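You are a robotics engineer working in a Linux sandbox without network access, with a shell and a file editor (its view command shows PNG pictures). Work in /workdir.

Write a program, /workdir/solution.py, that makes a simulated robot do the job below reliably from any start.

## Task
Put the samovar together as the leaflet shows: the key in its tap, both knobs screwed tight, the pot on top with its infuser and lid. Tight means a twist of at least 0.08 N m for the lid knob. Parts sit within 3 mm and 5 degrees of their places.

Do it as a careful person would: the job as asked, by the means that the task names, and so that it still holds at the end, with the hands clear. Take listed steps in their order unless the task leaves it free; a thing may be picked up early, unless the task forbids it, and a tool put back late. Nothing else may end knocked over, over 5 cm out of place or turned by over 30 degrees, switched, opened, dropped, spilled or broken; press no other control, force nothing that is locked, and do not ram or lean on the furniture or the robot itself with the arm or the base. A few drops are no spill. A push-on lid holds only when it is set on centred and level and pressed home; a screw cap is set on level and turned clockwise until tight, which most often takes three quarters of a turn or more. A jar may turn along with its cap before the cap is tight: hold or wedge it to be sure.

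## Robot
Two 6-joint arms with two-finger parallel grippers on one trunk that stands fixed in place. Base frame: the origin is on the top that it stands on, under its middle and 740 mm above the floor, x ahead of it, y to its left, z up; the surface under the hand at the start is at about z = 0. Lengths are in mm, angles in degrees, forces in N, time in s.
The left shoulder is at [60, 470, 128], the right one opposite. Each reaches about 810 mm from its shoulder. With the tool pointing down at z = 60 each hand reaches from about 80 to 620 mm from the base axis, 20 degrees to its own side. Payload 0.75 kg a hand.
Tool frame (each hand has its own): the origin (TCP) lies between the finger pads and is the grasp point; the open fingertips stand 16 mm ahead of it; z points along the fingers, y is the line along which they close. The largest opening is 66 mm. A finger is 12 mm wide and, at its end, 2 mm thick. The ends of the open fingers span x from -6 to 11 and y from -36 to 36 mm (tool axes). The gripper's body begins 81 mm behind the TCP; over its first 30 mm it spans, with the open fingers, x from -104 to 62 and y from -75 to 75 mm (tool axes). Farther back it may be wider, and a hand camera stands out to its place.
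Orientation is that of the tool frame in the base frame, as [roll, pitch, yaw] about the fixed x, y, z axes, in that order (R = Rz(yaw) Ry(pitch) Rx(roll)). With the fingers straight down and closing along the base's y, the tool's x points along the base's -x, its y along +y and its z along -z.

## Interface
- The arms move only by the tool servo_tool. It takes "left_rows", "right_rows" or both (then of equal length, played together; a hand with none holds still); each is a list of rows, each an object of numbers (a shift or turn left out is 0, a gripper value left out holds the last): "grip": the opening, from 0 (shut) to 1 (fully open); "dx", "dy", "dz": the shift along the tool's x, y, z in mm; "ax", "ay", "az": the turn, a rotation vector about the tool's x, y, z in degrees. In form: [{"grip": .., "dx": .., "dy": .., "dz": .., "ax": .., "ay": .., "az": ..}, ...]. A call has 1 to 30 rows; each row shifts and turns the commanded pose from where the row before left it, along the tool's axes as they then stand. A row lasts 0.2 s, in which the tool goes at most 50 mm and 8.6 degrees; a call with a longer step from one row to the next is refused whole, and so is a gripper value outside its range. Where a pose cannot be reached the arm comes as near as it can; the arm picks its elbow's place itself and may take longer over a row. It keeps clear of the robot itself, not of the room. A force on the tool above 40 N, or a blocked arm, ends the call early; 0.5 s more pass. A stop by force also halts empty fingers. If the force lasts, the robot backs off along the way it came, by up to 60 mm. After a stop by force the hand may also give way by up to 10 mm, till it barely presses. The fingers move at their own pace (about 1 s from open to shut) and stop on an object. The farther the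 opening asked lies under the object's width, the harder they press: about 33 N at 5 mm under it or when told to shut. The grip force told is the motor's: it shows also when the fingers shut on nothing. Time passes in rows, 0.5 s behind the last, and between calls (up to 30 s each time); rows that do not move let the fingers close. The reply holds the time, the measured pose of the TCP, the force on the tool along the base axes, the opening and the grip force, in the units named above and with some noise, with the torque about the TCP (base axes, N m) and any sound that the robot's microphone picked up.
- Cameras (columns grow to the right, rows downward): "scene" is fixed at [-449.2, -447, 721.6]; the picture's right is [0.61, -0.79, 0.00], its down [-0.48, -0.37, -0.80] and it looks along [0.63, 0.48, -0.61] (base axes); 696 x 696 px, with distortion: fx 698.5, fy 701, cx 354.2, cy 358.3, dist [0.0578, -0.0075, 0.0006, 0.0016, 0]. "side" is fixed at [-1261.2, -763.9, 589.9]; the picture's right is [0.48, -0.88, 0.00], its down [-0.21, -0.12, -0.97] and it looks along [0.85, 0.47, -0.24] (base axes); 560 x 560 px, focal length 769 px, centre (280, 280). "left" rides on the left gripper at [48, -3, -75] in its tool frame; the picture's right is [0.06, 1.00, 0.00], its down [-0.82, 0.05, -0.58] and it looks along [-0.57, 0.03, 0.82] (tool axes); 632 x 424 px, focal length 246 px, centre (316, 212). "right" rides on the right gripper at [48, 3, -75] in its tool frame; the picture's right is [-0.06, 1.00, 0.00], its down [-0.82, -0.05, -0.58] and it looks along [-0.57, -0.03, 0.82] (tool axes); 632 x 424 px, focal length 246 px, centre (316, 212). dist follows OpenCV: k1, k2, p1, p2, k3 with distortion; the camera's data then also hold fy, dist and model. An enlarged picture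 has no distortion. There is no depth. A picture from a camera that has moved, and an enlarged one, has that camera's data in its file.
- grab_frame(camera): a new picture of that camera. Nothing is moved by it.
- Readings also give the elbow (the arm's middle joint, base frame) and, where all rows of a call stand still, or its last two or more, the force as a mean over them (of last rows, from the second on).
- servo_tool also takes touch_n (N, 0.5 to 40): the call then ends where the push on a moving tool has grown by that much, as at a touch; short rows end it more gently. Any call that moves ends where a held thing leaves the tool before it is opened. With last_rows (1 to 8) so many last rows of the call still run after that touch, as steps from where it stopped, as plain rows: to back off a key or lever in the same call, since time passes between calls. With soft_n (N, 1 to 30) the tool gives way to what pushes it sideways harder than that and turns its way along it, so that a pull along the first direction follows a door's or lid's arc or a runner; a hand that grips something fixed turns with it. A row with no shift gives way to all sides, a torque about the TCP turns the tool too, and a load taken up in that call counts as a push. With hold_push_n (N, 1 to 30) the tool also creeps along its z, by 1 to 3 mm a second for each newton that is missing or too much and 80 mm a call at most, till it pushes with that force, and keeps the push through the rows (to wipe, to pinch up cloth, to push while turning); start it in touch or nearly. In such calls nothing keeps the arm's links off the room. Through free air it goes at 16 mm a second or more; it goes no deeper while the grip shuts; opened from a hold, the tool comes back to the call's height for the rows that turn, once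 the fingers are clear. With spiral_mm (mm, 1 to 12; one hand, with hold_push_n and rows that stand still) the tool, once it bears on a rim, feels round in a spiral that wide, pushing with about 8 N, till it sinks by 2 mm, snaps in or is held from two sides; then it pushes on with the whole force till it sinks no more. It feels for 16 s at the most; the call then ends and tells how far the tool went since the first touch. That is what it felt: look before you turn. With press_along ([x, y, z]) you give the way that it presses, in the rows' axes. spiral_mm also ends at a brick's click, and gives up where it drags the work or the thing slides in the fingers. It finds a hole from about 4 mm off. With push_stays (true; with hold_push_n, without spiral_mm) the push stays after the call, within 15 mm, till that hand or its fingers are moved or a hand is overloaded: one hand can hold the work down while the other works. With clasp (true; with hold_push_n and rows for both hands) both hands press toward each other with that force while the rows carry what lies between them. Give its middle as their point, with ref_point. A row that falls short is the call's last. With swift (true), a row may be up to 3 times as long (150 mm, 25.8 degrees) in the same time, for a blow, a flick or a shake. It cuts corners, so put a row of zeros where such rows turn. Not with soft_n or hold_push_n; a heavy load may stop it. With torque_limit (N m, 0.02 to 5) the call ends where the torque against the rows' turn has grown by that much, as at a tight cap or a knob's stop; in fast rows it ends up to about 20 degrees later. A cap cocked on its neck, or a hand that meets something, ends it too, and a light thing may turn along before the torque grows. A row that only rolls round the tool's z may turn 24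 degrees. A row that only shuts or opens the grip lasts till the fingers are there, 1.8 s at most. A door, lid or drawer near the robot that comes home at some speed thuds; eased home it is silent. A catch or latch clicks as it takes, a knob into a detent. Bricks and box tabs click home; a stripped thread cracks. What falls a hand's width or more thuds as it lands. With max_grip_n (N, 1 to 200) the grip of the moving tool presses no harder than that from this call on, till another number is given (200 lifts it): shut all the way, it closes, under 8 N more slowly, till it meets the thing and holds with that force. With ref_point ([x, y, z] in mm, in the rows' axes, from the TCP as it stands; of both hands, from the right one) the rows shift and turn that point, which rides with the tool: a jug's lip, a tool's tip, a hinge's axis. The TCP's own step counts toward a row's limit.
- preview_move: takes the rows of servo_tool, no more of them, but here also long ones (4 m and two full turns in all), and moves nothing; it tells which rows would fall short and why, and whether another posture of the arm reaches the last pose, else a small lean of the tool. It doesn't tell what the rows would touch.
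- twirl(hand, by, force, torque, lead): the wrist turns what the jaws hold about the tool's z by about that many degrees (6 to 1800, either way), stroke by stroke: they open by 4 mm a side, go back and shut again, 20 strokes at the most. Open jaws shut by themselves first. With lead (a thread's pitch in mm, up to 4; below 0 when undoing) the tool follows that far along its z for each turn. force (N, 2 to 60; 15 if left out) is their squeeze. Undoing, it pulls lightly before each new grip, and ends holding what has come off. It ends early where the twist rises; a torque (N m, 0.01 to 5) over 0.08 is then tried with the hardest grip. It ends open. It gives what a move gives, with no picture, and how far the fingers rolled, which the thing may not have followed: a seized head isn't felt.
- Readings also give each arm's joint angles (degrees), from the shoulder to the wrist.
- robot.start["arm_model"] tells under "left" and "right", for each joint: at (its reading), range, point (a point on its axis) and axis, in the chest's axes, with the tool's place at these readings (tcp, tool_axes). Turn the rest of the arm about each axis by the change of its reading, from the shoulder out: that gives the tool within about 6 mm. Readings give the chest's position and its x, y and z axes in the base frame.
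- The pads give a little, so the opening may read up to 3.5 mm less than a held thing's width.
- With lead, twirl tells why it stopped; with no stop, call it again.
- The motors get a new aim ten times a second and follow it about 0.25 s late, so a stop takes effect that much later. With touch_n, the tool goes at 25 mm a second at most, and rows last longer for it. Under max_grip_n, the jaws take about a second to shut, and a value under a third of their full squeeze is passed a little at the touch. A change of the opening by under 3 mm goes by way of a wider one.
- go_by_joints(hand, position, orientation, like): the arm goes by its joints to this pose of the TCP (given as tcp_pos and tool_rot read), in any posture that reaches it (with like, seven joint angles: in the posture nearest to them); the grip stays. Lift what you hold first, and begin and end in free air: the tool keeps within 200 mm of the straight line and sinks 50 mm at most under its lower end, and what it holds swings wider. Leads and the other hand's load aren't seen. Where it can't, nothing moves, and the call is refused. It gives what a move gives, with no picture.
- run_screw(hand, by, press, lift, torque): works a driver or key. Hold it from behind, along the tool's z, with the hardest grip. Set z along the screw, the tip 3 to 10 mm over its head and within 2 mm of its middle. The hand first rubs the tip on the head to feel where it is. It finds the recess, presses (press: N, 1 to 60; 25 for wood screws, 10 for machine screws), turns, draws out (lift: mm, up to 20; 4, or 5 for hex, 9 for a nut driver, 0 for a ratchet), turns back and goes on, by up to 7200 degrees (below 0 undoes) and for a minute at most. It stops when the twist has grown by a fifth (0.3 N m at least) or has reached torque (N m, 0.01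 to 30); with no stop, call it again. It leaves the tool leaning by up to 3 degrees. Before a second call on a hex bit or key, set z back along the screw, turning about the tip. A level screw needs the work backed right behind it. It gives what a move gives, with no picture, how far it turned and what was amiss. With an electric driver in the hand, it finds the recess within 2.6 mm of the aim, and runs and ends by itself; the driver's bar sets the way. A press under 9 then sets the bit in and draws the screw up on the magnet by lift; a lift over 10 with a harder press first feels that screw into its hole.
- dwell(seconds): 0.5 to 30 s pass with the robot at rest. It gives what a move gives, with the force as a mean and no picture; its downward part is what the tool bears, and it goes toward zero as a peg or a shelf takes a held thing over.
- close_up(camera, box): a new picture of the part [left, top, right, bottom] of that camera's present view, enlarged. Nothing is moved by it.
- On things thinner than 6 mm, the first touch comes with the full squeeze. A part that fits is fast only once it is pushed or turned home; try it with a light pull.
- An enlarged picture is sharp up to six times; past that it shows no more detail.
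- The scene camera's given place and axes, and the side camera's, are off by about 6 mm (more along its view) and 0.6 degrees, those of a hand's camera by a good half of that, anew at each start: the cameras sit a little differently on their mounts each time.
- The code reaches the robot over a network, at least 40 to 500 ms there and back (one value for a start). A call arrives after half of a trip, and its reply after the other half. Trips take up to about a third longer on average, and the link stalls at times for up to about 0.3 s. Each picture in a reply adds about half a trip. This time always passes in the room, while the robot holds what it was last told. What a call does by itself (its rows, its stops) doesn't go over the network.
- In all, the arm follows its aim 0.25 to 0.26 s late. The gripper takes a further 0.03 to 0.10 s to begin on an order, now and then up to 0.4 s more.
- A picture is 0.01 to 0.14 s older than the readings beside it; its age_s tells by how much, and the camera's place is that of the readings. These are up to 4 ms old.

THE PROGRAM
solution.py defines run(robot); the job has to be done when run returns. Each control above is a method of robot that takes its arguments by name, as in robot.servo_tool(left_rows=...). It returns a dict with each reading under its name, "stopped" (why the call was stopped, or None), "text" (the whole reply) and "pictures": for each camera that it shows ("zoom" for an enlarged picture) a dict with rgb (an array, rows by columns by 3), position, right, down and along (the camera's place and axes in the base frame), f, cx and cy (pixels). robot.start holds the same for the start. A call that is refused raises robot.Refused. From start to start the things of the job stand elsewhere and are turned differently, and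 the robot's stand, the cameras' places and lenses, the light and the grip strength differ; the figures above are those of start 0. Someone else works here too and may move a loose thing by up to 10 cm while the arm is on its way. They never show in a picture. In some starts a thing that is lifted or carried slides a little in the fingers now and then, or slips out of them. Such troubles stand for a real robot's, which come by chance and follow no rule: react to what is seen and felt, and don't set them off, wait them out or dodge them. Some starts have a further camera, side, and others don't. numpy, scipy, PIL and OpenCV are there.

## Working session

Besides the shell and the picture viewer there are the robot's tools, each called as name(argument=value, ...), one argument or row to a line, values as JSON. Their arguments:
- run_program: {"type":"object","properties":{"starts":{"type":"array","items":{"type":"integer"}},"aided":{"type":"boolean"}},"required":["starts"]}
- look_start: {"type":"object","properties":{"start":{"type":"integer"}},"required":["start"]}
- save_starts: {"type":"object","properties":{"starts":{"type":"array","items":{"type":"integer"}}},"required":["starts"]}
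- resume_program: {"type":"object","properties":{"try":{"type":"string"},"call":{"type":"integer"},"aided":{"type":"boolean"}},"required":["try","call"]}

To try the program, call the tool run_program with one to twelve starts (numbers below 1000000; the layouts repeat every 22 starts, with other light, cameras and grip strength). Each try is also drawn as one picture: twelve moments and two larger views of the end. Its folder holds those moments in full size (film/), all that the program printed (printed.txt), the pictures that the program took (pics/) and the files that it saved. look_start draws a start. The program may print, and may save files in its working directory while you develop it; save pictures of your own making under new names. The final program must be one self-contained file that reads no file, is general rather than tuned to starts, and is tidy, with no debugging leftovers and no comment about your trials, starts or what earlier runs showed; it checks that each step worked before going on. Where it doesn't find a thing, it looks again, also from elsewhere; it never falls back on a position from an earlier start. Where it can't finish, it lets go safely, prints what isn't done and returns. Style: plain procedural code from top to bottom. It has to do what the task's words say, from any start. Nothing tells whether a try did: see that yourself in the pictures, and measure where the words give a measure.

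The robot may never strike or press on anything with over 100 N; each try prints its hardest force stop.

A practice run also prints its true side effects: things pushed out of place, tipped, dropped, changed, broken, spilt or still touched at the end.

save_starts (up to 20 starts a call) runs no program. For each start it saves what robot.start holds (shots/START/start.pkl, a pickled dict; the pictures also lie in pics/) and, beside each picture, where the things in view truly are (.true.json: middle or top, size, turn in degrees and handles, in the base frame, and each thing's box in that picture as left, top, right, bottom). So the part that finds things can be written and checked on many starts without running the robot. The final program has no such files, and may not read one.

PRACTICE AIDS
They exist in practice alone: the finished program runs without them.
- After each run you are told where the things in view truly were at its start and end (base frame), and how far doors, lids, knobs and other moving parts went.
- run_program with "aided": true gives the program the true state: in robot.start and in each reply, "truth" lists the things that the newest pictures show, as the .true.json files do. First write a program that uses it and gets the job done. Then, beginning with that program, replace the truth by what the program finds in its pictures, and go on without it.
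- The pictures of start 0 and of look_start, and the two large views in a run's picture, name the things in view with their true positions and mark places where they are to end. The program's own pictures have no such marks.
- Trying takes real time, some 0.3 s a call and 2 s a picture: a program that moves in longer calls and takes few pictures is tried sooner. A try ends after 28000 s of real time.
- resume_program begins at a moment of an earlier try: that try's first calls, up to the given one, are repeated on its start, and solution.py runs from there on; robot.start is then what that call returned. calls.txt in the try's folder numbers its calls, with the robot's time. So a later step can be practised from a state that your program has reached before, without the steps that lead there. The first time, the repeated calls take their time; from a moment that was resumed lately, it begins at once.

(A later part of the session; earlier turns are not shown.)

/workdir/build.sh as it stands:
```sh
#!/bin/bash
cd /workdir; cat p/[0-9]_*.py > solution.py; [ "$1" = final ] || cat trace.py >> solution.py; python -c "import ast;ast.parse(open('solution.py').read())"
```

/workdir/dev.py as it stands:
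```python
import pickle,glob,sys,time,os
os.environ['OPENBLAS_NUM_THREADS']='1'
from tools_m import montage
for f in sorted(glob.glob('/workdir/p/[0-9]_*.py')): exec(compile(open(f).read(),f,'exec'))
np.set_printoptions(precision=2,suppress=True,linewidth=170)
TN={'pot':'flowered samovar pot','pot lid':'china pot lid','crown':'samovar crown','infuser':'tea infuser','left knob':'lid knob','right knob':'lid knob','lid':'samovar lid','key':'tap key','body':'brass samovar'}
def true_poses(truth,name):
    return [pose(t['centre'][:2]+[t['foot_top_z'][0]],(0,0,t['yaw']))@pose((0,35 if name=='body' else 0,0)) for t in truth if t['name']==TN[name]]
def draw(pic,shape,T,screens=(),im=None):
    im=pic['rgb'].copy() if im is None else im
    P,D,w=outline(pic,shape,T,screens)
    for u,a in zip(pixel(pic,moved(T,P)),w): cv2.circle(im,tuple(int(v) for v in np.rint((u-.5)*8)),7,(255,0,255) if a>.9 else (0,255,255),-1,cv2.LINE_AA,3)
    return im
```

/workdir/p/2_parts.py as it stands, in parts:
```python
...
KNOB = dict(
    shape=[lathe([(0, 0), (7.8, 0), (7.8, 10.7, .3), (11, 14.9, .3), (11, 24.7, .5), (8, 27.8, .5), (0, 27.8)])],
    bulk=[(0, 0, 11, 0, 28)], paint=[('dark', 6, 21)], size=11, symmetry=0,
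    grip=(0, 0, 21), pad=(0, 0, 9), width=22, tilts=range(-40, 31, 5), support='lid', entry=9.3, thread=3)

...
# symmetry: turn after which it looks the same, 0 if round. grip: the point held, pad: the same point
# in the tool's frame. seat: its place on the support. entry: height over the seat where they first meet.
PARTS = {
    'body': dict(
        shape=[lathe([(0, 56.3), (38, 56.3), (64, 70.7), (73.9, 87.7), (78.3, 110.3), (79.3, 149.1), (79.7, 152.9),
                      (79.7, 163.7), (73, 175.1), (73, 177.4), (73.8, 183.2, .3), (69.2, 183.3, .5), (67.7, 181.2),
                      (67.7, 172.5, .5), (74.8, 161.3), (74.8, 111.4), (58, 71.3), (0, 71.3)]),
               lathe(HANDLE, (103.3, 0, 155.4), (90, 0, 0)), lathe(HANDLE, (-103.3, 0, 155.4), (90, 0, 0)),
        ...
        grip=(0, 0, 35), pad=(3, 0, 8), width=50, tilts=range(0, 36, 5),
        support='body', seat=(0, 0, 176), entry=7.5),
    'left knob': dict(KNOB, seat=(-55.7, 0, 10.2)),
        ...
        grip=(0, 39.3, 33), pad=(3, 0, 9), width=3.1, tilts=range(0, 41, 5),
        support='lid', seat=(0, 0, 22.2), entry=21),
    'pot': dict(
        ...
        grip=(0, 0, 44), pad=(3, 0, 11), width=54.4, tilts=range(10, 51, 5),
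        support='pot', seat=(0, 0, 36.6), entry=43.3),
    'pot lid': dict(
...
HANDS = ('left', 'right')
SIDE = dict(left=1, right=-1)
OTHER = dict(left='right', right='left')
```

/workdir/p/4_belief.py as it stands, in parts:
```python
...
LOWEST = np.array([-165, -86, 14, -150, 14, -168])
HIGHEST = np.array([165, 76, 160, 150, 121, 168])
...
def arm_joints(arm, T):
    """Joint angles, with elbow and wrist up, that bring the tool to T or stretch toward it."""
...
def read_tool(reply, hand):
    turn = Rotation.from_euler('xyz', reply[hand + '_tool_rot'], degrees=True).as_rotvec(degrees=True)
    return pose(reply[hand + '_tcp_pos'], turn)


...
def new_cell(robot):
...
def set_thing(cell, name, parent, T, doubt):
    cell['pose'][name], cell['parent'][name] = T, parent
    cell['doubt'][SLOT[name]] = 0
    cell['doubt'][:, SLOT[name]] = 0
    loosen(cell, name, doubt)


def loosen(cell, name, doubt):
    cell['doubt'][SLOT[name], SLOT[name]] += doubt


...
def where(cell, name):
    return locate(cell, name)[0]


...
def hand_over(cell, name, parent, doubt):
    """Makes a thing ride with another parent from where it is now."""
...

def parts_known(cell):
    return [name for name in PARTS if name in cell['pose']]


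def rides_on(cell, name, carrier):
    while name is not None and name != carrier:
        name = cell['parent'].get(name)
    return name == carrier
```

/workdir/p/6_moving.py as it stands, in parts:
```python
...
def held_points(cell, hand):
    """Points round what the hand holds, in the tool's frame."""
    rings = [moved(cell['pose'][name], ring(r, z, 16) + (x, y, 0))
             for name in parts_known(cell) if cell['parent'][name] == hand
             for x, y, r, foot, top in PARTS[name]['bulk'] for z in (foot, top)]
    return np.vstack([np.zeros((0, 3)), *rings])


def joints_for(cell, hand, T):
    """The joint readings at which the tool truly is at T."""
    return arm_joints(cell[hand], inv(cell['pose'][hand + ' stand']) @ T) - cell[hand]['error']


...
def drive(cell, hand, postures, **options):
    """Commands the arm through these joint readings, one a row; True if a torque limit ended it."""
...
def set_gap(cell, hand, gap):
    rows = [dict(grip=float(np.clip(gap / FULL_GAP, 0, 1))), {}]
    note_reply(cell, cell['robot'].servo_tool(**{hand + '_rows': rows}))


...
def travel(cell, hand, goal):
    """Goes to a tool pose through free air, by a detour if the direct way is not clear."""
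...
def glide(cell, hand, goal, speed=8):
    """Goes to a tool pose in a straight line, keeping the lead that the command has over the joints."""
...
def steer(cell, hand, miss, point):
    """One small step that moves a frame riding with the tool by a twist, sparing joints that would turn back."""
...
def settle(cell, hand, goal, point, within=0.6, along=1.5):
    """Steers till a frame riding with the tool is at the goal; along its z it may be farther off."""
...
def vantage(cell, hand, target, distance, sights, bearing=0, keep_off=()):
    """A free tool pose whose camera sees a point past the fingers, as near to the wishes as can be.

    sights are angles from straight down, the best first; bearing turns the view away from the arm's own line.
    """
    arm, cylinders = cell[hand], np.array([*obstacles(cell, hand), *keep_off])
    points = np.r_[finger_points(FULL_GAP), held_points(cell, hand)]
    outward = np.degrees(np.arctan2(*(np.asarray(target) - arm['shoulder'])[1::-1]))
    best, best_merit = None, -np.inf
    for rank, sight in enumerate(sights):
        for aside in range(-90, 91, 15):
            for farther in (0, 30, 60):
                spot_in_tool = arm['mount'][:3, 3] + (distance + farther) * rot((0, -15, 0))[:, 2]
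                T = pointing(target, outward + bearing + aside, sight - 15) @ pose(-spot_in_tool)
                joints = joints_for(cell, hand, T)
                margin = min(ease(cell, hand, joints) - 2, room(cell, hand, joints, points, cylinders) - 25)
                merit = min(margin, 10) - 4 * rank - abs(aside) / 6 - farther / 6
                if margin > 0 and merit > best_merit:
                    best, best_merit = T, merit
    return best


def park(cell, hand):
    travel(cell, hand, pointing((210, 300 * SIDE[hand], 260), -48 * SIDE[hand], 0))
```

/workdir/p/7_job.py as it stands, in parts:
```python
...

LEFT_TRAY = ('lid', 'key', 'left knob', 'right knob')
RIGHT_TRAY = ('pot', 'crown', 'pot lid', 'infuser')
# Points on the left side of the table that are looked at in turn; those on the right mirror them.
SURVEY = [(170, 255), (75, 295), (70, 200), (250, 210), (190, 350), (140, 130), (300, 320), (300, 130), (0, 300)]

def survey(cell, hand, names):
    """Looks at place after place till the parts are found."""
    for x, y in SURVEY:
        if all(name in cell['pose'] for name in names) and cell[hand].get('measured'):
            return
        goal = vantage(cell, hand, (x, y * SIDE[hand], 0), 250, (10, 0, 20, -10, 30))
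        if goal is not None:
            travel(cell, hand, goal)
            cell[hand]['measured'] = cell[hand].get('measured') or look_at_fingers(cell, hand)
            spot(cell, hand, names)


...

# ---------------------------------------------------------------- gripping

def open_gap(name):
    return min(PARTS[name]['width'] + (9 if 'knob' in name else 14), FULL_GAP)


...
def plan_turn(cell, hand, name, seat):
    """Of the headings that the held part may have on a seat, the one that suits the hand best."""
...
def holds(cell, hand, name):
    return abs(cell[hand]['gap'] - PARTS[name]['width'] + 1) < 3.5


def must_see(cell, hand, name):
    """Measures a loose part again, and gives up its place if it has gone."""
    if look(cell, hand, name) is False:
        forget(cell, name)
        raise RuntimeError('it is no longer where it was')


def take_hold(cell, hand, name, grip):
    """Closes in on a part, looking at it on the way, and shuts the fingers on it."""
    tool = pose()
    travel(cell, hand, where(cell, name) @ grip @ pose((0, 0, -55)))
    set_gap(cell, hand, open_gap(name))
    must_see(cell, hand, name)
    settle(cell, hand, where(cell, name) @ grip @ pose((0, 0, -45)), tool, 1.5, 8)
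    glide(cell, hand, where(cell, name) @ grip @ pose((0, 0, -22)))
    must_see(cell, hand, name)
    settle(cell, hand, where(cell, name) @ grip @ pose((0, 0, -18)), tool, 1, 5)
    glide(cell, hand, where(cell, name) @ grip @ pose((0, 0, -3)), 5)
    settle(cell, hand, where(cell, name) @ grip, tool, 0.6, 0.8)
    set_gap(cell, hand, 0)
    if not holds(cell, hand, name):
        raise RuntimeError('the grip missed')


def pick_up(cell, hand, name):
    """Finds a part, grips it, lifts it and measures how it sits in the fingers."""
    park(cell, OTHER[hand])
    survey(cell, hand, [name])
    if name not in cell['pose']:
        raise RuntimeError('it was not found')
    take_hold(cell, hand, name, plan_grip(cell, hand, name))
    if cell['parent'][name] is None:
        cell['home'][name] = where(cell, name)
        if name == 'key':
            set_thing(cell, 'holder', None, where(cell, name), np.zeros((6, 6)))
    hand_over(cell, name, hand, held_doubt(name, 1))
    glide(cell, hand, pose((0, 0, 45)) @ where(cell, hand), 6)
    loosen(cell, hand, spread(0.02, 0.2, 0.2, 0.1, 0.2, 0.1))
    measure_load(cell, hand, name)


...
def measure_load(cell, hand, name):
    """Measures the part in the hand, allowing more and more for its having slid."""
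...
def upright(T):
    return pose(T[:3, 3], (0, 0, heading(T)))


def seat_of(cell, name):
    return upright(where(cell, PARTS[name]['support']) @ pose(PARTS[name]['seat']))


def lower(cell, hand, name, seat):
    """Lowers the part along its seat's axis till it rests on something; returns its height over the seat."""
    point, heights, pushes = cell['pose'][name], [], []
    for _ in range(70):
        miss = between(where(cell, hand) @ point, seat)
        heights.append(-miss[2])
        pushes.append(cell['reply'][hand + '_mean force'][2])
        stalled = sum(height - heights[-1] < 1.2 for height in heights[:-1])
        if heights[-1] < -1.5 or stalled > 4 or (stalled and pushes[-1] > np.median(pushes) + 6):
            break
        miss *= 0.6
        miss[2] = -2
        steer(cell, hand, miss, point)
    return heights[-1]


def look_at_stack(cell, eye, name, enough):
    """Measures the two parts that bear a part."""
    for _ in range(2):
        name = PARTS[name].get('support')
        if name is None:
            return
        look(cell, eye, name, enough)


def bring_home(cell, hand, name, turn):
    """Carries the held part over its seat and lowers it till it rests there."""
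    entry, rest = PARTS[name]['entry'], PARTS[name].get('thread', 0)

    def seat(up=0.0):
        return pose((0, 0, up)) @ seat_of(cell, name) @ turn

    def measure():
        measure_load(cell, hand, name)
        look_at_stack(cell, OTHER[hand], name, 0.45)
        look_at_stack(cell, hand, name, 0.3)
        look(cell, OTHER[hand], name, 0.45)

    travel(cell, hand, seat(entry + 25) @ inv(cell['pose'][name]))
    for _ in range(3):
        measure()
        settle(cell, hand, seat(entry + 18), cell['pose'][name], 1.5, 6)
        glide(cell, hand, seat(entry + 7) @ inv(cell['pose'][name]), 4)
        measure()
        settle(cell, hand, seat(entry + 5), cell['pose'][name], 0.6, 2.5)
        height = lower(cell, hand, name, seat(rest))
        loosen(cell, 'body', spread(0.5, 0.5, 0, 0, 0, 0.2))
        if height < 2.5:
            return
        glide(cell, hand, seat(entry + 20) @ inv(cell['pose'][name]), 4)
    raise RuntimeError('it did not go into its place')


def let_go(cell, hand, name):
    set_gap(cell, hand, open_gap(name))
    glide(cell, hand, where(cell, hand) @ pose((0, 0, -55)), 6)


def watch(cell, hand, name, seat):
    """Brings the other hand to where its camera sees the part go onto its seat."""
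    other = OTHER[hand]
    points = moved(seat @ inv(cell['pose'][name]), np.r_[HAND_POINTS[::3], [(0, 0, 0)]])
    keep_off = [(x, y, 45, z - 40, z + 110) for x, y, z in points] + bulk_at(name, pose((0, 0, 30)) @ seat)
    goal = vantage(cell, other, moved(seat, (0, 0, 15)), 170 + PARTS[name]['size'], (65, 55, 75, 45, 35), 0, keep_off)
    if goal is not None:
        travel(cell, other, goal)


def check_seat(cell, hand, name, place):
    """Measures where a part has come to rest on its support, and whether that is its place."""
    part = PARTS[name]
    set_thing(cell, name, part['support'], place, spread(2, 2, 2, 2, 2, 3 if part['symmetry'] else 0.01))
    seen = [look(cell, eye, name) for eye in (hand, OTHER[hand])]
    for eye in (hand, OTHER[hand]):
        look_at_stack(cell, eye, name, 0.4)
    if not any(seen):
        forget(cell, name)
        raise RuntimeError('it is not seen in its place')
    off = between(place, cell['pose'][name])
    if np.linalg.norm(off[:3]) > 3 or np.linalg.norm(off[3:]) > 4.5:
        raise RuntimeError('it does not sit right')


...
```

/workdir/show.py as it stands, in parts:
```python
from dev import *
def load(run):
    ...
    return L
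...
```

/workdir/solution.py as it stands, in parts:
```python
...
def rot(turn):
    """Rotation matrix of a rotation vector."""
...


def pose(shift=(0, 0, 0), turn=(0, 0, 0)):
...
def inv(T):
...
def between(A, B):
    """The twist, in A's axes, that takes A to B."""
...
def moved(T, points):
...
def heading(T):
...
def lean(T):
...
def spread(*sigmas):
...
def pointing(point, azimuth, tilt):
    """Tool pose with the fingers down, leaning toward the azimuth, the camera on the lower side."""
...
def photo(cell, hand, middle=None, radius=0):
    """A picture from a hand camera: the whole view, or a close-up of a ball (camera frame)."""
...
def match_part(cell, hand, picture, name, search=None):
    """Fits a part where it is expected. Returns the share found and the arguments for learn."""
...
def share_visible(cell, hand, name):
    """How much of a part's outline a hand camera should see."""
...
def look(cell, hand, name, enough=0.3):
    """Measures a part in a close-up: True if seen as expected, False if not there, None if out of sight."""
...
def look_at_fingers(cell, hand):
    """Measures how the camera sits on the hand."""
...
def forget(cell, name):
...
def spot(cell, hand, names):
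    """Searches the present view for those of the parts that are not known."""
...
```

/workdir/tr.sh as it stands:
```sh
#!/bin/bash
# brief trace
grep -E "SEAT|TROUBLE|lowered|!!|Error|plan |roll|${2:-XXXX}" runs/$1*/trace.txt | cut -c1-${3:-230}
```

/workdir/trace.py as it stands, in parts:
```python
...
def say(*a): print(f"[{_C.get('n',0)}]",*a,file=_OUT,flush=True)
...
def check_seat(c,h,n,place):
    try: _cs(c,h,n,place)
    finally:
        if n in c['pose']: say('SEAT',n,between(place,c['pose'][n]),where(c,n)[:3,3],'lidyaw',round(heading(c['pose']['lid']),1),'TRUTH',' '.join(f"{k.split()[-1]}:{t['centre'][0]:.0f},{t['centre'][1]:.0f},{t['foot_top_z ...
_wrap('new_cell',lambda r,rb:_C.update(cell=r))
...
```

```bash
cd /workdir && for r in 016_start0 017_start0 018_start0 018_start6; do echo $r $(ls runs/$r/pics | wc -l); ls -l --time-style=full-iso runs/$r/solution.py runs/$r/trace.txt runs/$r/film.png $(ls -tr runs/$r/pics/* | sed -n '1p;$p') | awk '{print "  ",$7,$9}'; done; ./tr.sh 018_start0 | grep -v -E "torque grew| roll "
```

```text
016_start0 154
   00:00:00.000000000 runs/016_start0/film.png
   00:00:00.000000000 runs/016_start0/pics/000_left.json
   00:00:00.000000000 runs/016_start0/pics/370_zoom.png
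   04:42:12.052148010 runs/016_start0/solution.py
   04:54:24.471552258 runs/016_start0/trace.txt
017_start0 156
   00:00:00.000000000 runs/017_start0/film.png
   00:00:00.000000000 runs/017_start0/pics/000_left.json
   00:00:00.000000000 runs/017_start0/pics/307_zoom.png
   04:59:59.302399881 runs/017_start0/solution.py
   05:12:34.171503321 runs/017_start0/trace.txt
018_start0 356
   00:00:00.000000000 runs/018_start0/film.png
   00:00:00.000000000 runs/018_start0/pics/000_left.json
   00:00:00.000000000 runs/018_start0/pics/768_zoom.png
   05:14:15.557584509 runs/018_start0/solution.py
   05:52:52.959394696 runs/018_start0/trace.txt
018_start6 472
   00:00:00.000000000 runs/018_start6/film.png
   00:00:00.000000000 runs/018_start6/pics/000_left.json
   00:00:00.000000000 runs/018_start6/pics/948_zoom.png
   05:14:15.836435650 runs/018_start6/solution.py
   05:59:25.407377072 runs/018_start6/trace.txt
[43] plan left key tilt 0 joints [-86.9   1.6 122.5  -1.3  56.2  86.4]
[87] lowered -1.3
[92] SEAT key [-0.1 -0.2  0.6  0.2  0.4  0.2] [132.3  16.2  81. ] lidyaw -85.9 TRUTH samovar:209,15,0/-90/0 key:129,15,80/90/0
[93] plan left lid tilt -10 joints [-48.5  -3.4 131.9  -3.2  42.    6.7]
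[130] lowered 0.6
[134] SEAT lid [ 0.5 -0.4  1.   0.   0.  -0.2] [246.4  18.1 177. ] lidyaw -0.2 TRUTH samovar:209,15,0/-90/0 key:129,15,80/90/0 lid:244,15,176/-91/0
[135] plan left left knob tilt 0 joints [-82.1  -5.7 136.5  -1.5  49.5   6.2]
[179] lowered -0.4
[184] SEAT left knob [ 0.6 -0.1  0.3  0.  -0.4 -0. ] [248.   74.1 191.6] lidyaw -0.9 TRUTH samovar:209,15,0/-90/0 key:129,15,80/90/0 lid:244,15,176/-91/0 knobTrue:245,71,189/-66/0
[307] SEAT left knob [ 0.1  0.2  0.1 -0.4  0.4 -0. ] [247.6  74.8 188.3] lidyaw -1.1 TRUTH samovar:208,15,0/-90/0 key:129,15,80/90/0 lid:244,16,176/-91/0 knobTrue:245,72,186/-66/0
[308] plan left right knob tilt 15 joints [-83.   -4.7 137.7   0.5  62.5   3.6]
[356] lowered 0.1
[363] SEAT right knob [ 0.9 -0.4  0.3 -1.  -0.1 -0. ] [246.8 -36.3 191. ] lidyaw 0.4 TRUTH samovar:208,15,0/-90/0 key:129,15,80/90/0 lid:245,17,176/-90/0 knobTrue:245,73,186/-66/0 knobFalse:244,-39,189/85/0
[490] SEAT right knob [-0.3  0.6  0.1  0.2  0.5 -0. ] [246.2 -36.3 187.8] lidyaw -1.1 TRUTH samovar:209,15,0/-90/0 key:129,14,80/90/0 lid:246,16,176/-92/0 knobTrue:248,72,186/-68/0 knobFalse:244,-40,186/83/0
[491] plan right crown tilt -10 joints [ 92.6  -5.5 135.  -15.3  49.   68.3]
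[542] lowered -0.6
[548] SEAT crown [ 0.1 -1.  -0.7 -0.3 -0.2  0. ] [249.2  19.2 198.8] lidyaw -2.5 TRUTH samovar:209,15,0/-90/0 key:129,14,80/90/0 lid:246,16,176/-92/0 crown:247,16,197/-18/0 knobTrue:248,72,186/-67/0 knobFalse:245,-40,186/83/0
[549] plan right pot tilt -30 joints [ 61.1  23.3  95.6 -19.7  89.6 146.7]
[605] lowered 0.3
[611] SEAT pot [-0.5 -0.6  0.   0.4  0.4 -0.4] [250.1  18.6 221. ] lidyaw -2.2 TRUTH samovar:209,15,0/-90/0 key:129,14,80/90/0 lid:246,16,176/-92/0 crown:247,16,197/-18/0 pot:249,16,220/68/0 knobTrue:248,72,186/-67/0 knobFalse:245
[612] plan right infuser tilt -30 joints [  56.3   20.   108.    22.8   74.5 -139.4]
[671] lowered 6.8
[698] lowered 57.1
[745] lowered 6.5
[746] TROUBLE infuser it did not go into its place [('tea infuser', [245.0, 9.0, 342.0], 2)]
[747] TROUBLE infuser it sits badly in the fingers [('tea infuser', [246.0, 9.0, 343.0], 2)]
[748] TROUBLE infuser it sits badly in the fingers [('tea infuser', [246.0, 9.0, 343.0], 2)]
```

```bash
cd /workdir && ./tr.sh 018_start6 | grep -v -E "torque grew| roll " | sed 's/samovar:[^ ]* key:[^ ]*//' | cut -c1-210; grep -E " roll |torque grew" runs/018_start6/trace.txt | awk '/grew/{printf "\nSTOP ";next}{printf "%s:%s:%s ",$3,$5,$6}'; echo;  grep -E " roll |torque grew" runs/018_start0/trace.txt | awk '/grew/{printf "\nSTOP ";next}{printf "%s:%s:%s ",$3,$5,$6}'; echo; grep -E "^\[(69[0-9])\] +low" runs/018_start0/trace.txt
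```

```text
[70] plan left key tilt 0 joints [-89.9  -3.9 128.3   0.9  54.9 -88.6]
[122] lowered 0.5
[129] SEAT key [-0.1 -0.   0.5 -0.1  0.   0. ] [143.3 -12.1  81.1] lidyaw -93.2 TRUTH 
[130] plan left lid tilt -15 joints [-51.5  -9.4 138.5   2.4  35.6  -5.5]
[176] lowered 0.9
[180] SEAT lid [ 0.8  0.5  1.1 -0.   0.   0.2] [258.7  -4.3 177.1] lidyaw 0.2 TRUTH  lid:265,-1,176/-86/0
[181] plan left left knob tilt 0 joints [-85.  -11.6 141.5   0.7  49.4   4.6]
[219] lowered -0.3
[225] SEAT left knob [ 0.4 -0.1  0.2 -0.1 -0.1 -0. ] [256.3  49.9 191.4] lidyaw -0.6 TRUTH  lid:265,-1,176/-86/0 knobTrue:261,55,189/-74/0
[347] SEAT left knob [ 0.6  0.1  0.1  0.1 -0.3  0. ] [255.   51.4 188.2] lidyaw -0.9 TRUTH  lid:263,0,176/-86/0 knobTrue:260,56,186/-67/0
[348] plan left right knob tilt 25 joints [-78.2  -0.7 137.7  -0.8  67.8  -3.4]
[389] lowered 0.7
[395] SEAT right knob [ 0.6  0.1  0.5 -0.5 -0.   0. ] [263.  -59.  191.7] lidyaw -0.6 TRUTH  lid:263,0,176/-86/0 knobTrue:260,56,186/-67/0 knobFalse:267,-55,189/61/0
[513] SEAT right knob [-0.8  0.   0.1 -0.3  0.9 -0. ] [261.1 -59.1 188.4] lidyaw -3.8 TRUTH  lid:265,0,176/-90/0 knobTrue:265,56,186/-71/0 knobFalse:265,-56,186/61/0
[514] plan right crown tilt -5 joints [ 73.7  -6.1 134.5   9.5  49.1 -75.6]
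[570] lowered -1.4
[576] SEAT crown [-0.8  0.2 -0.6  0.   0.4 -0. ] [262.2  -2.5 199.2] lidyaw -5.5 TRUTH  lid:265,0,176/-90/0 crown:265,1,197/151/0 knobTrue:265,56,186/-71/0 knobFalse:265,-56,186/61/0
[577] plan right pot tilt -25 joints [ 31.9  -7.1 128.5  32.3  47.4 -73.8]
[624] lowered -0.5
[630] SEAT pot [ 0.7  0.5  0.  -0.  -0.8 -0.4] [263.1  -3.6 221.5] lidyaw -5.2 TRUTH  lid:265,0,176/-90/0 crown:265,1,197/151/0 pot:265,-1,220/-119/0 knobTrue:265,56,186/-71/0 knobFalse:26
[631] plan right infuser tilt -30 joints [ 91.9  15.7 113.  -23.6  69.2 137.9]
[634] TROUBLE infuser it is no longer where it was [('tea infuser', [68.0, -196.0, 26.0], 0)]
[640] plan right infuser tilt -30 joints [106.6  15.4 113.3 -23.9  69.  137.8]
[698] lowered 6.3
[743] lowered 6.2
[785] lowered 6.0
[786] TROUBLE infuser it did not go into its place [('tea infuser', [264.0, -4.0, 339.0], 1)]
[833] lowered 6.2
[873] lowered 6.0
[917] lowered 5.8
[918] TROUBLE infuser it did not go into its place [('tea infuser', [263.0, -8.0, 346.0], 1)]

STOP 2.1:0.78:0.057 3.1:1.16:0.124 4.1:1.36:0.214 
STOP 11.9:0.89:0.081 12.9:0.75:0.13 13.9:0.84:0.107 14.9:1.28:0.166 15.9:0.83:0.166 16.9:1.23:0.189 17.9:1.22:0.202 

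STOP 3.5:0.83:0.106 4.5:0.89:0.147 5.5:1.1:0.113 6.5:1.27:0.128 7.5:0.99:0.144 8.5:1.08:0.152 9.5:1.36:0.171 10.5:1.4:0.166 11.5:1.01:0.17 12.5:1.27:0.17 13.5:0.98:0.189 14.5:1.39:0.156 15.5:0.86:0.168 16.5:1.33:0.272 
STOP 16.0:0.85:0.044 17.0:1.53:0.165 18.0:1.03:0.056 19.0:1.21:0.145 20.0:1.22:0.094 21.0:1.52:0.189 22.0:1.02:0.159 23.0:1.43:0.141 24.0:1.21:0.161 25.0:1.6:0.161 26.0:1.31:0.192 27.0:1.68:0.193 28.0:1.48:0.17 29.0:1.38:0.18 30.0:1.36:0.241 
[697]    low [ 2.9 -0.2 57.4 -0.1  0.9 -0.2] [-4.63, -11.49, -10.31]
[698]    low [ 2.2 -0.3 57.1 -0.1  1.  -0.2] [0.25, 1.52, 3.55]
[698] lowered 57.1
```

```bash
cd /workdir && nproc; uptime; python - <<'EOF'
import re,collections
for r in ('018_start0','018_start6'):
    t0=0; d=collections.defaultdict(lambda:[0,0.])
    for l in open(f'runs/{r}/calls.txt'):
        a=l.split(); t=float(a[1]); dt=t-t0; t0=t
        k=a[3]+('' if a[3]!='servo_tool' else ' <1.6' if dt<1.6 else ' <3' if dt<3 else ' <6' if dt<6 else ' long')
        d[k][0]+=1; d[k][1]+=dt
    print({k:(v[0],round(v[1])) for k,v in d.items()})
EOF
grep settle runs/018_start*/trace.txt | awk '{h[$3]++} END{for(k in h) printf "%s:%s ",k,h[k]}'
```

```text
2
 06:01:39 up  3:00,  0 users,  load average: 0.09, 0.03, 0.01
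{'servo_tool <6': (52, 224), 'servo_tool <3': (47, 95), 'close_up': (169, 50), 'grab_frame': (5, 1), 'servo_tool <1.6': (428, 525), 'servo_tool long': (48, 349)}
{'servo_tool <6': (65, 276), 'servo_tool <3': (61, 123), 'close_up': (219, 64), 'grab_frame': (13, 2), 'servo_tool <1.6': (512, 623), 'servo_tool long': (49, 337)}
0:4 1:34 2:26 3:19 4:8 5:3 7:2 8:4 9:2 10:14 
```

```bash
cd /workdir && awk '/plan right crown/{f=1} f' runs/018_start6/trace.txt | grep -E "see|TROUB|SEAT" | grep -v unseen | cut -c1-100 | sed 's/  */ /g' | awk 'NR<=62' | cut -d' ' -f3-
```

```text
right crown #132 share 0.56 sig 1.4 d [0.5 0.4 1.6] [-0.1 0.3 0. ] 
right crown #133 share 0.52 sig 1.0 d [ 0.2 -0. 0.8] [-0.1 0.2 0. ] 
right crown #134 share 0.52 sig 0.7 d [ 0.6 -0.4 0.5] [-0.2 0.2 0. ] 
right crown #135 share 0.50 sig 0.5 d [-0. 0.1 -0.1] [ 0.1 -0.3 -0. ] 
left lid #136 share 0.59 sig 2.0 d [1.9 0.3 0.8] [-0.1 -0.2 -1.8] 
right lid #137 share 0.57 sig 2.0 d [ 1.4 -0.3 0.1] [ 0.1 -0. 0.8] 
left crown #138 share 0.67 sig 1.6 d [ 0.2 -1.6 -0.7] [-0.6 0. -0. ] 
right crown #139 share 0.52 sig 0.3 d [-0. 0.1 0.1] [ 0.2 0.1 -0. ] 
left lid #140 share 0.60 sig 1.2 d [-0.1 0.8 0.6] [ 0. 0. -0.3] 
left crown #141 share 0.58 sig 0.8 d [ 0.3 -0.5 -0.2] [-0.3 -0. 0. ] 
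right crown #142 share 0.53 sig 0.5 d [ 0.8 0.1 -0.8] [ 0.4 -0.2 -0. ] 
left crown #143 share 0.51 sig 0.6 d [-0.1 0.4 -0.3] [-0.2 0.1 0. ] 
right lid #144 share 0.61 sig 1.2 d [-0. -0.8 -0. ] [-0.2 0.2 0.1] 
left lid #145 share 0.61 sig 0.7 d [-0.3 0.7 0.2] [0. 0. 0.] 
crown [-0.8 0.2 -0.6 0. 0.4 -0. ] [262.2 -2.5 199.2] lidyaw -5.5 TRUTH samovar:228,-
right pot #146 share 0.67 sig 3.2 d [ 0.2 -1.3 -0.1] [-1.3 -0.1 -0.2] 
right pot #147 share 0.65 sig 1.6 d [-0.4 0.3 -0.3] [-0.5 0.1 -0. ] 
right pot #148 share 0.63 sig 1.1 d [-1.3 0.6 -0.6] [ 0.5 0.1 -0.4] 
right pot #149 share 0.55 sig 0.9 d [-0.4 -0.4 -0.2] [-0.2 0.1 0.2] 
left crown #150 share 0.50 sig 1.0 d [ 0.6 -0.6 -0.2] [-0.4 -0.1 0. ] 
left lid #151 share 0.60 sig 0.8 d [-0.2 0.6 0.3] [ 0.1 -0. 0.2] 
right pot #152 share 0.55 sig 0.4 d [-0.2 0.1 -0.1] [ 0. -0. -0.2] 
left crown #153 share 0.47 sig 0.9 d [ 0. -0.3 -0.5] [0. 0.3 0. ] 
left lid #154 share 0.61 sig 0.6 d [-0.2 0.6 0.4] [-0. -0. 0.] 
left pot #155 share 0.68 sig 2.3 d [-0. -0.7 0.2] [-0.8 -0.2 -1. ] 
right pot #156 share 0.63 sig 1.4 d [-1.2 -2.8 0.7] [-1. 0.8 0.1] 
left pot #157 share 0.63 sig 1.9 d [ 0.9 1.2 -0.8] [ 0.2 -0.5 -0.7] 
left crown #158 share 0.49 sig 0.9 d [-0.1 -0.8 -0.7] [-0.1 0.1 0. ] 
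left lid #159 share 0.62 sig 0.8 d [-0.4 0.7 0.5] [0. 0. 0.1] 
pot [ 0.7 0.5 0. -0. -0.8 -0.4] [263.1 -3.6 221.5] lidyaw -5.2 TRUTH samovar:228,-4,
right infuser #160 share 0.05 sig 1.6 d [-1.8 1.5 0.8] [0.4 0.7 0. ] 
infuser it is no longer where it was [('tea infuser', [68.0, -196.0, 26.0], 0)]
right infuser #161 share 0.68 sig 0.6 d [ 0. -0.4 -1.5] [-0. -0.3 -0. ] search
right infuser #162 share 0.68 sig 1.5 d [-0.9 -2.2 -0. ] [ 0.6 0.4 -0.7] 
right infuser #163 share 0.71 sig 1.0 d [-0.2 -0.1 0.2] [ 0.3 0.4 -0. ] 
right infuser #164 share 0.60 sig 0.4 d [-0.2 0.5 -0.3] [ 0.4 0.5 -0. ] 
right infuser #165 share 0.65 sig 0.5 d [ 0.1 0.3 -0.4] [ 0.2 -0.1 -0. ] 
left pot #166 share 0.59 sig 2.3 d [0.4 1.2 0.1] [ 0.6 -0.2 0.9] 
left crown #167 share 0.51 sig 1.3 d [-0.1 -1.2 -0.3] [-0.4 0.2 -0. ] 
right pot #168 share 0.61 sig 2.1 d [-0.5 -1.1 0.6] [-0.7 0.6 -0.2] 
left infuser #169 share 0.57 sig 2.7 d [-0.1 -2.4 1.1] [ 1.1 0.7 -0.1] 
right infuser #170 share 0.61 sig 0.9 d [ 0. -0.4 -0.2] [-0.6 -0.1 0. ] 
left pot #171 share 0.59 sig 1.6 d [0.2 0.8 0.4] [ 0.1 -0.4 0.5] 
left crown #172 share 0.49 sig 0.7 d [-0.1 -0.3 -0. ] [-0.2 0.1 0. ] 
right pot #173 share 0.59 sig 1.7 d [-0.5 -0.9 0.9] [-0.5 0. 0.1] 
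left infuser #174 share 0.50 sig 2.4 d [ 0.3 -1.2 -0.7] [-1.3 -0.4 0.1] 
right infuser #175 share 0.60 sig 3.5 d [-1.4 1.3 -1.2] [ 1.2 2.1 -0. ] 
left pot #176 share 0.59 sig 4.2 d [-1.6 -1.4 0.4] [ 0.5 -0.2 1. ] 
left crown #177 share 0.49 sig 2.2 d [ 1.2 0. -0.9] [0.2 0.3 0. ] 
right pot #178 share 0.59 sig 2.1 d [-0.9 -2.6 0.9] [-0.5 0.2 -0. ] 
left infuser #179 share 0.58 sig 3.8 d [-0.3 -1.8 -0.1] [ 1.5 1.5 -0.1] 
right infuser #180 share 0.63 sig 0.9 d [ 0.2 0.3 -0.7] [-0.1 0.1 -0. ] 
left pot #181 share 0.60 sig 2.7 d [-0.3 -0.6 0.4] [ 0.2 -0.3 0.7] 
left crown #182 share 0.45 sig 2.5 d [ 0.6 0.7 -0.5] [0.5 0.4 0. ] 
right pot #183 share 0.60 sig 1.4 d [-0.6 -0.8 0.8] [-0.3 0.1 0. ] 
left infuser #184 share 0.52 sig 2.8 d [ 0.2 -2.2 -1.1] [-1.4 -0. 0.1] 
right infuser #185 share 0.62 sig 1.4 d [ 0.4 1.2 -0.6] [ 0.8 -0. -0. ] 
left pot #186 share 0.61 sig 2.1 d [-0.5 -1. -0.2] [ 0.4 -0.2 -0.1] 
left crown #187 share 0.50 sig 1.6 d [ 0.7 0.1 -0.3] [-0.1 0.3 0. ] 
right pot #188 share 0.62 sig 1.5 d [-0.6 -1.3 0.9] [-0.2 0.3 -0. ] 
left infuser #189 share 0.48 sig 2.0 d [ 0.7 -3.1 -0.5] [-0.6 -0.3 0. ] 
right infuser #190 share 0.63 sig 0.6 d [ 0.1 0.4 -0.4] [ 0.2 0.1 -0. ] 
```

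```bash
cd /workdir && python show.py 018_start6 135 138 149 155 165 169
```

```text
(no output)
```

View /workdir/v/a.png

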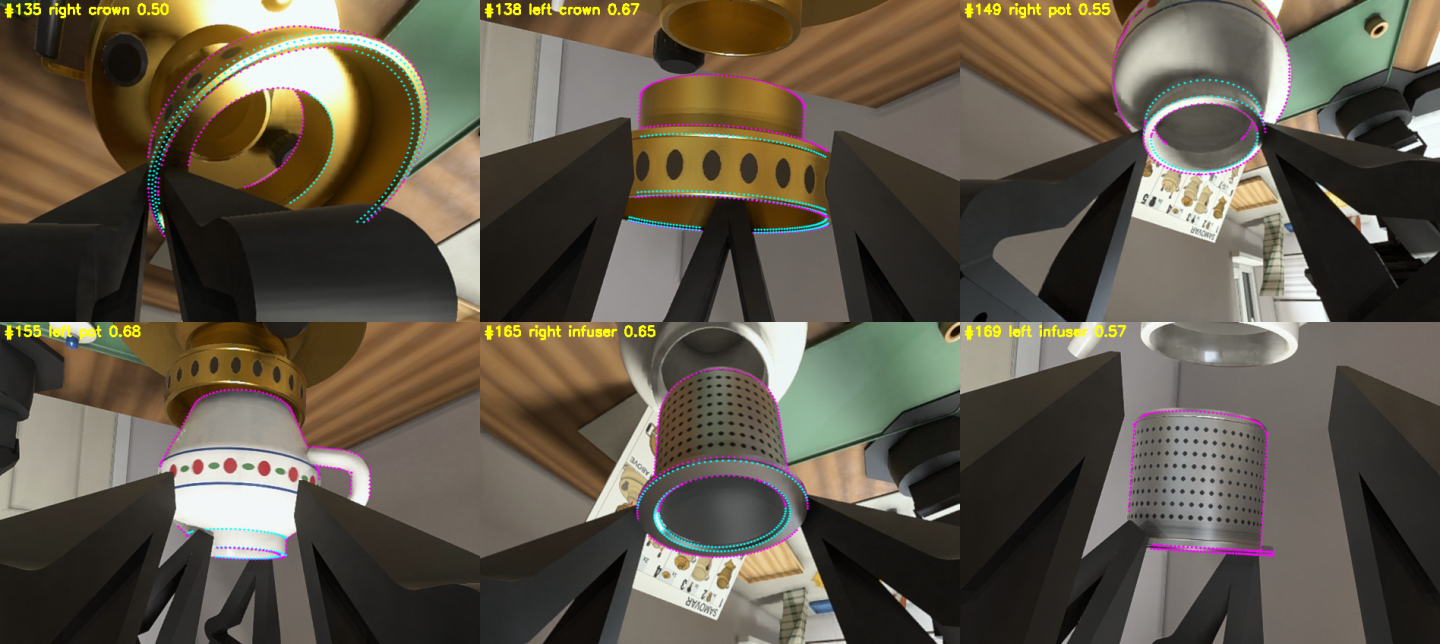

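```bash
cd /workdir && python - <<'EOF'
def sub(f,a,b):
    s=open(f).read(); assert a in s,(f,a); open(f,'w').write(s.replace(a,b,1))
def cut(f,a,b,new):
    s=open(f).read(); i=s.index(a); j=s.index(b,i) if b else len(s); open(f,'w').write(s[:i]+new+s[j:])
f='p/4_belief.py'
cut(f,"def parts_known(cell):","def rides_on(",'''def is_known(cell, name):
    return name is None or name in HANDS or (name in cell['pose'] and is_known(cell, cell['parent'][name]))


def parts_known(cell):
    return [name for name in PARTS if is_known(cell, name)]


''')
f='p/2_parts.py'
sub(f,"entry=9.3, thread=3)","entry=9.3, short=3)")
sub(f,"seat=(0, 0, 36.6), entry=43.3)","seat=(0, 0, 36.6), entry=43.3, short=6.3)")
sub(f,"seat=(0, 0, 22.2), entry=21)","seat=(0, 0, 21.4), entry=22)")
sub(f,"seat=(0, 0, 176)","seat=(0, 0, 176.3)")
sub(f,"where they first meet.\n","where they first meet.\n# short: height over the seat at which the hand lets go, where a thread begins or the fingertips touch.\n")
f='p/6_moving.py'
sub(f,"rot((0, -15, 0))[:, 2]","rot((0, -12, 0))[:, 2]")
sub(f,"sight - 15)","sight - 12)")
f='p/7_job.py'
cut(f,"LEFT_TRAY =","# Points on the left","LOOSE = dict(left=('lid', 'key', 'left knob', 'right knob'), right=('pot', 'crown', 'pot lid', 'infuser'))\n")
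cut(f,"def survey(","# ---------------------------------------------------------------- gripping",'''def survey(cell, hand):
    """Looks at place after place till the parts on the hand's side are found."""
    for x, y in SURVEY:
        if all(name in cell['pose'] for name in LOOSE[hand]) and cell[hand].get('measured'):
            return
        goal = vantage(cell, hand, (x, y * SIDE[hand], 0), 250, (10, 0, 20, -10, 30))
        if goal is not None:
            travel(cell, hand, goal)
            cell[hand]['measured'] = cell[hand].get('measured') or look_at_fingers(cell, hand)
            spot(cell, hand, LOOSE[hand])


def find_body(cell, hands):
    """Finds the samovar and its tap from above."""
    for x, y in ((250, 10), (200, 60), (300, -60), (200, -60), (300, 60)):
        for hand in hands:
            park(cell, OTHER[hand])
            goal = vantage(cell, hand, (x, y, 150), 290, (25, 35, 45))
            if goal is None:
                continue
            travel(cell, hand, goal)
            spot(cell, hand, ['body'])
            if 'body' in cell['pose']:
                if 'tap' not in cell['pose']:
                    set_thing(cell, 'tap', 'body', pose(PARTS['tap']['seat']), spread(0.4, 0.7, 0.7, 0.2, 0.2, 0.2))
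                if look(cell, hand, 'tap'):
                    return
                forget(cell, 'body')
    raise RuntimeError('the samovar was not found')


def measure_body(cell, hands):
    """Finds the samovar and looks at it from several sides, which also shows the errors of the arms' readings."""
    find_body(cell, hands)
    for hand in hands:
        park(cell, OTHER[hand])
        for bearing in (-30, 30):
            goal = vantage(cell, hand, moved(where(cell, 'body'), (0, -20, 120)), 250, (30, 40, 50), bearing)
            if goal is not None:
                travel(cell, hand, goal)
                for name in ('body', 'tap'):
                    look(cell, hand, name)


def look_round(cell, hand, name):
    """Makes sure that the neighbours of a loose part still stand where they were."""
    near = [other for other in LOOSE[hand] if other != name and cell['parent'].get(other, 'unknown') is None
            and share_visible(cell, hand, other) > 0.6]
    picture = photo(cell, hand) if near else None
    gone = [other for other in near if match_part(cell, hand, picture, other)[0] < 0.22]
    for other in gone:
        forget(cell, other)
    if gone:
        raise RuntimeError('things beside it have been moved')


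''')
sub(f,'''    must_see(cell, hand, name)
    settle(cell, hand, where(cell, name) @ grip @ pose((0, 0, -45)), tool, 1.5, 8)
''','''    must_see(cell, hand, name)
    if cell['parent'][name] is None:
        look_round(cell, hand, name)
    settle(cell, hand, where(cell, name) @ grip @ pose((0, 0, -45)), tool, 2, 10)
''')
sub(f,"tool, 1, 5)","tool, 1.2, 6)")
sub(f,"    survey(cell, hand, [name])\n","    survey(cell, hand)\n")
cut(f,"def seat_of(","def lower(",'''def seat_of(cell, name):
    """A part's place on its support: upright, and with the samovar's heading."""
    place = moved(where(cell, PARTS[name]['support']), PARTS[name]['seat'])
    return pose(place, (0, 0, heading(where(cell, 'body'))))


''')
sub(f,"pushes[-1] > np.median(pushes) + 6)","pushes[-1] > max(np.median(pushes), 2) + 5)")
cut(f,"def look_at_stack(","def let_go(",'''def look_at_stack(cell, eye, name, enough):
    """Measures the two parts that bear a part."""
    support = PARTS[name]['support']
    return [look(cell, eye, below, enough) for below in (support, PARTS[support].get('support')) if below]


def bring_home(cell, hand, name, turn):
    """Carries the held part over its seat and lowers it till it rests there."""
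    entry = PARTS[name]['entry']

    def seat(up):
        return pose((0, 0, up)) @ seat_of(cell, name) @ turn

    def measure():
        measure_load(cell, hand, name)
        seen = look_at_stack(cell, OTHER[hand], name, 0.4) + look_at_stack(cell, hand, name, 0.3)
        if False in seen and True not in seen:
            forget(cell, 'body')
            raise RuntimeError('the samovar is no longer where it was')
        look(cell, OTHER[hand], name, 0.45)

    travel(cell, hand, seat(entry + 25) @ inv(cell['pose'][name]))
    for _ in range(3):
        measure()
        settle(cell, hand, seat(entry + 18), cell['pose'][name], 2, 8)
        glide(cell, hand, seat(entry + 7) @ inv(cell['pose'][name]), 4)
        measure()
        settle(cell, hand, seat(entry + 5), cell['pose'][name], 0.6, 2.5)
        height = lower(cell, hand, name, seat(PARTS[name].get('short', 0)))
        loosen(cell, 'body', spread(0.5, 0.5, 0, 0, 0, 0.2))
        if height < 2.5:
            return
        glide(cell, hand, seat(entry + 20) @ inv(cell['pose'][name]), 4)
    raise RuntimeError('it did not go into its place')


''')
sub(f,"moved(seat, (0, 0, 15)), 170 + PARTS[name]['size'], (65, 55, 75, 45, 35), 0, keep_off)","moved(seat, (0, 0, 15 + PARTS[name]['entry'])), 170 + PARTS[name]['size'],\n                   (65, 55, 75, 45, 35), 0, keep_off)")
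cut(f,"def check_seat(",None,'''def check_seat(cell, hand, name, seat):
    """Measures where a part has come to rest on its support, and whether that is its place."""
    part = PARTS[name]
    place = inv(where(cell, part['support'])) @ seat
    place = pose(place[:3, 3], (0, 0, heading(place) if part['symmetry'] else 0))
    set_thing(cell, name, part['support'], place, spread(2, 2, 2, 2, 2, 3 if part['symmetry'] else 0.01))
    seen = [look(cell, eye, name) for eye in (hand, OTHER[hand])]
    if not any(seen):
        loosen(cell, name, spread(3, 3, 6, 8, 8, 8 if part['symmetry'] else 0))
        if not any([look(cell, eye, name) for eye in (hand, OTHER[hand])]):
            forget(cell, name)
            raise RuntimeError('it is not seen in its place')
    for eye in (hand, OTHER[hand]):
        look(cell, eye, part['support'], 0.4)
    off = between(place, cell['pose'][name])
    if np.linalg.norm(off[:3]) > 3 or np.linalg.norm(off[3:]) > 4.5:
        raise RuntimeError('it does not sit right')


def fit_part(cell, hand, name):
    """Takes a part from where it is to its seat."""
    if cell['parent'].get(name) != hand:
        pick_up(cell, hand, name)
    turn = plan_turn(cell, hand, name, seat_of(cell, name))
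    watch(cell, hand, name, seat_of(cell, name) @ turn)
    bring_home(cell, hand, name, turn)
    hand_over(cell, name, PARTS[name]['support'], np.zeros((6, 6)))
    let_go(cell, hand, name)
    check_seat(cell, hand, name, pose((0, 0, KNOB['short'] * ('knob' in name))) @ seat_of(cell, name) @ turn)


# ---------------------------------------------------------------- screwing the knobs on

TIGHT = 0.13  # N m beyond the friction of a free turn; the task asks for 0.08
ROLL = np.eye(6)[5]


def twist_felt(cell, hand):
    return -np.dot(cell['reply'][hand + '_wrist_torque'], read_tool(cell['reply'], hand)[:3, 2])


def turn_stroke(cell, hand, pace, free):
    """Rolls the wrist clockwise to its limit, degree by degree where the twist rises; True once the knob is tight."""
    arm, careful, last = cell[hand], 0, 0
    while arm['joints'][5] < HIGHEST[5] - 8 or (careful and arm['joints'][5] < HIGHEST[5]):
        joints = arm_joints(arm, arm['command'])
        if careful:
            drive(cell, hand, [joints + ROLL] * 2)
            careful -= 1
            say('roll', round(joints[5] + 1, 1), 'lag', round(joints[5] + 1 - arm['joints'][5], 2), round(twist_felt(cell, hand), 3))
            if (twist_felt(cell, hand) + last) / 2 > np.median(free) + TIGHT:
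                return True
        else:
            angles = np.minimum(np.arange(1, 31), 29) * pace
            angles = angles[:np.searchsorted(angles, HIGHEST[5] - 3 - joints[5]) + 2]
            rows = [joints + min(angle, HIGHEST[5] - 3 - joints[5]) * ROLL for angle in angles]
            if drive(cell, hand, rows, torque_limit=0.07) or twist_felt(cell, hand) > np.median(free) + 0.07:
                careful = 25
            else:
                free.append(twist_felt(cell, hand))
            say('ROLL', round(arm['joints'][5], 1), round(twist_felt(cell, hand), 3))
        last = twist_felt(cell, hand)
    return False


def over_knob(cell, hand, name, lid, turns):
    """Of the upright tool poses on a knob of this lid, turned by these angles, that with the wrist wound back most."""
    grip = pointing(KNOB['grip'], 0, 0) @ pose(np.negative(KNOB['pad']))
    tools = [upright(lid) @ pose(cell['pose'][name][:3, 3], (0, 0, turn)) @ grip for turn in turns]
    return min(tools, key=lambda tool: (joints_for(cell, hand, tool)[5] - LOWEST[5] - 4) % 360)


def grip_again(cell, hand, name, turns):
    """Opens, winds the wrist back, measures the knob and shuts on the place where it is with the lid square."""
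    arm = cell[hand]

    def goal():
        return over_knob(cell, hand, name, where(cell, 'body') @ pose(cell['pose']['lid'][:3, 3]), turns)

    set_gap(cell, hand, open_gap(name))
    joints = arm_joints(arm, arm['command'])
    wound = np.r_[joints[:5], joints_for(cell, hand, goal())[5]]
    drive(cell, hand, [*np.linspace(joints, wound, int(abs(wound - joints)[5] / 8) + 3), wound, wound])
    loosen(cell, 'lid', spread(0.3, 0.3, 0.1, 0.1, 0.1, 2))
    loosen(cell, name, spread(0, 0, 0.7, 0, 0, 0))
    look(cell, hand, 'lid', 0.2)
    must_see(cell, hand, name)
    settle(cell, hand, goal(), pose(), 0.7, 1)
    set_gap(cell, hand, 0)


def square_lid(cell, hand, name):
    """The lid turns along with a tight knob; fingers that shut on the knob along the lid's rim bring it back."""
    for _ in range(4):
        grip_again(cell, hand, name, (90, 270))
        let_go(cell, hand, name)
        loosen(cell, 'lid', spread(0.3, 0.3, 0.1, 0.1, 0.1, 2))
        for thing in ('lid', name, 'body', 'key'):
            look(cell, hand, thing, 0.2)
        if abs(heading(cell['pose']['lid'])) < 2:
            return
        above = over_knob(cell, hand, name, where(cell, 'lid'), (90, 270))
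        settle(cell, hand, above @ pose((0, 0, -40)), pose(), 1, 15)
        glide(cell, hand, above, 5)


def screw_tight(cell, hand, name):
    """Screws a knob that stands on its stud down, stroke by stroke, more slowly as it nears the lid."""
    any_turn, free = range(0, 360, 5), [0.04]
    park(cell, OTHER[hand])
    take_hold(cell, hand, name, inv(where(cell, name)) @ over_knob(cell, hand, name, where(cell, 'lid'), any_turn))
    for pace in (8, 8, 8, 5, 3, 3, 3, 3):
        steer(cell, hand, np.array([0, 0, 1, 0, 0, 0]), pose())
        if turn_stroke(cell, hand, pace, free):
            square_lid(cell, hand, name)
            check_seat(cell, hand, name, seat_of(cell, name))
            return
        grip_again(cell, hand, name, any_turn)
    raise RuntimeError('it does not get tight')


# ---------------------------------------------------------------- the job

STEPS = [(fit_part, 'left', 'key'), (fit_part, 'left', 'lid'),
         (fit_part, 'left', 'left knob'), (screw_tight, 'left', 'left knob'),
         (fit_part, 'left', 'right knob'), (screw_tight, 'right', 'right knob'),
         (fit_part, 'right', 'crown'), (fit_part, 'right', 'pot'),
         (fit_part, 'right', 'infuser'), (fit_part, 'right', 'pot lid')]


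def recover(cell, hand, name):
    """After a mishap: keeps a part that is still held, else opens the hand and draws it back."""
    set_gap(cell, hand, 0 if cell['parent'].get(name) == hand else open_gap(name))
    if cell['parent'].get(name) == hand:
        if holds(cell, hand, name):
            return
        forget(cell, name)
        set_gap(cell, hand, open_gap(name))
    glide(cell, hand, where(cell, hand) @ pose((0, 0, -40)), 6)


def prepare(cell):
    """Finds whatever is not known: the parts on both sides, and the samovar."""
    for hand in HANDS:
        if not cell[hand].get('measured'):
            park(cell, hand)
            park(cell, OTHER[hand])
            survey(cell, hand)
    if 'body' not in cell['pose']:
        measure_body(cell, [hand for hand in HANDS if not len(held_points(cell, hand))])


def run(robot):
    cell = new_cell(robot)
    for step, hand, name in STEPS:
        for attempt in range(4):
            try:
                if attempt:
                    recover(cell, hand, name)
                prepare(cell)
                step(cell, hand, name)
                break
            except RuntimeError as trouble:
                print(name, trouble)
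                say('TROUBLE', name, trouble, [(k,t['centre'],t['tilt']) for k,t in _C.get('truth',{}).items() if name.split()[-1] in k])
        else:
            return
    for hand in HANDS:
        park(cell, hand)
''')
f='p/6_moving.py'
sub(f,'''    travel(cell, hand, pointing((210, 300 * SIDE[hand], 260), -48 * SIDE[hand], 0))''','''    goal = pointing((210, 300 * SIDE[hand], 260), -48 * SIDE[hand], 0)
    if abs(joints_for(cell, hand, goal) - cell[hand]['joints']).max() > 4:
        travel(cell, hand, goal)''')
f='trace.py'
sub(f,"between(place,c['pose'][n])","between(place,where(c,n))[[0,1,2,5]],'lean',round(lean(where(c,n)),1)")
sub(f,"where(c,n)[:3,3],'lidyaw'","'lidyaw'")
sub(f,"{k.split()[-1]}:","{k.split()[-1][:5]}:")
EOF
./build.sh; python -m pyflakes solution.py 2>&1 | head; python t17.py 0 | cut -c1-200
```

```text
python3.13: No module named pyflakes
0 key:-0/27/26/88/-81 lid:-10/28/28/8/-9 left knob:10/21/21/3/-142 right knob:-15/18/22/142/11 crown:-10/26/15/-81/10 pot:-30/24/27/-66/-7 infuser:-30/24/16/141/5 pot lid:-30/23/21/-143/-1
```

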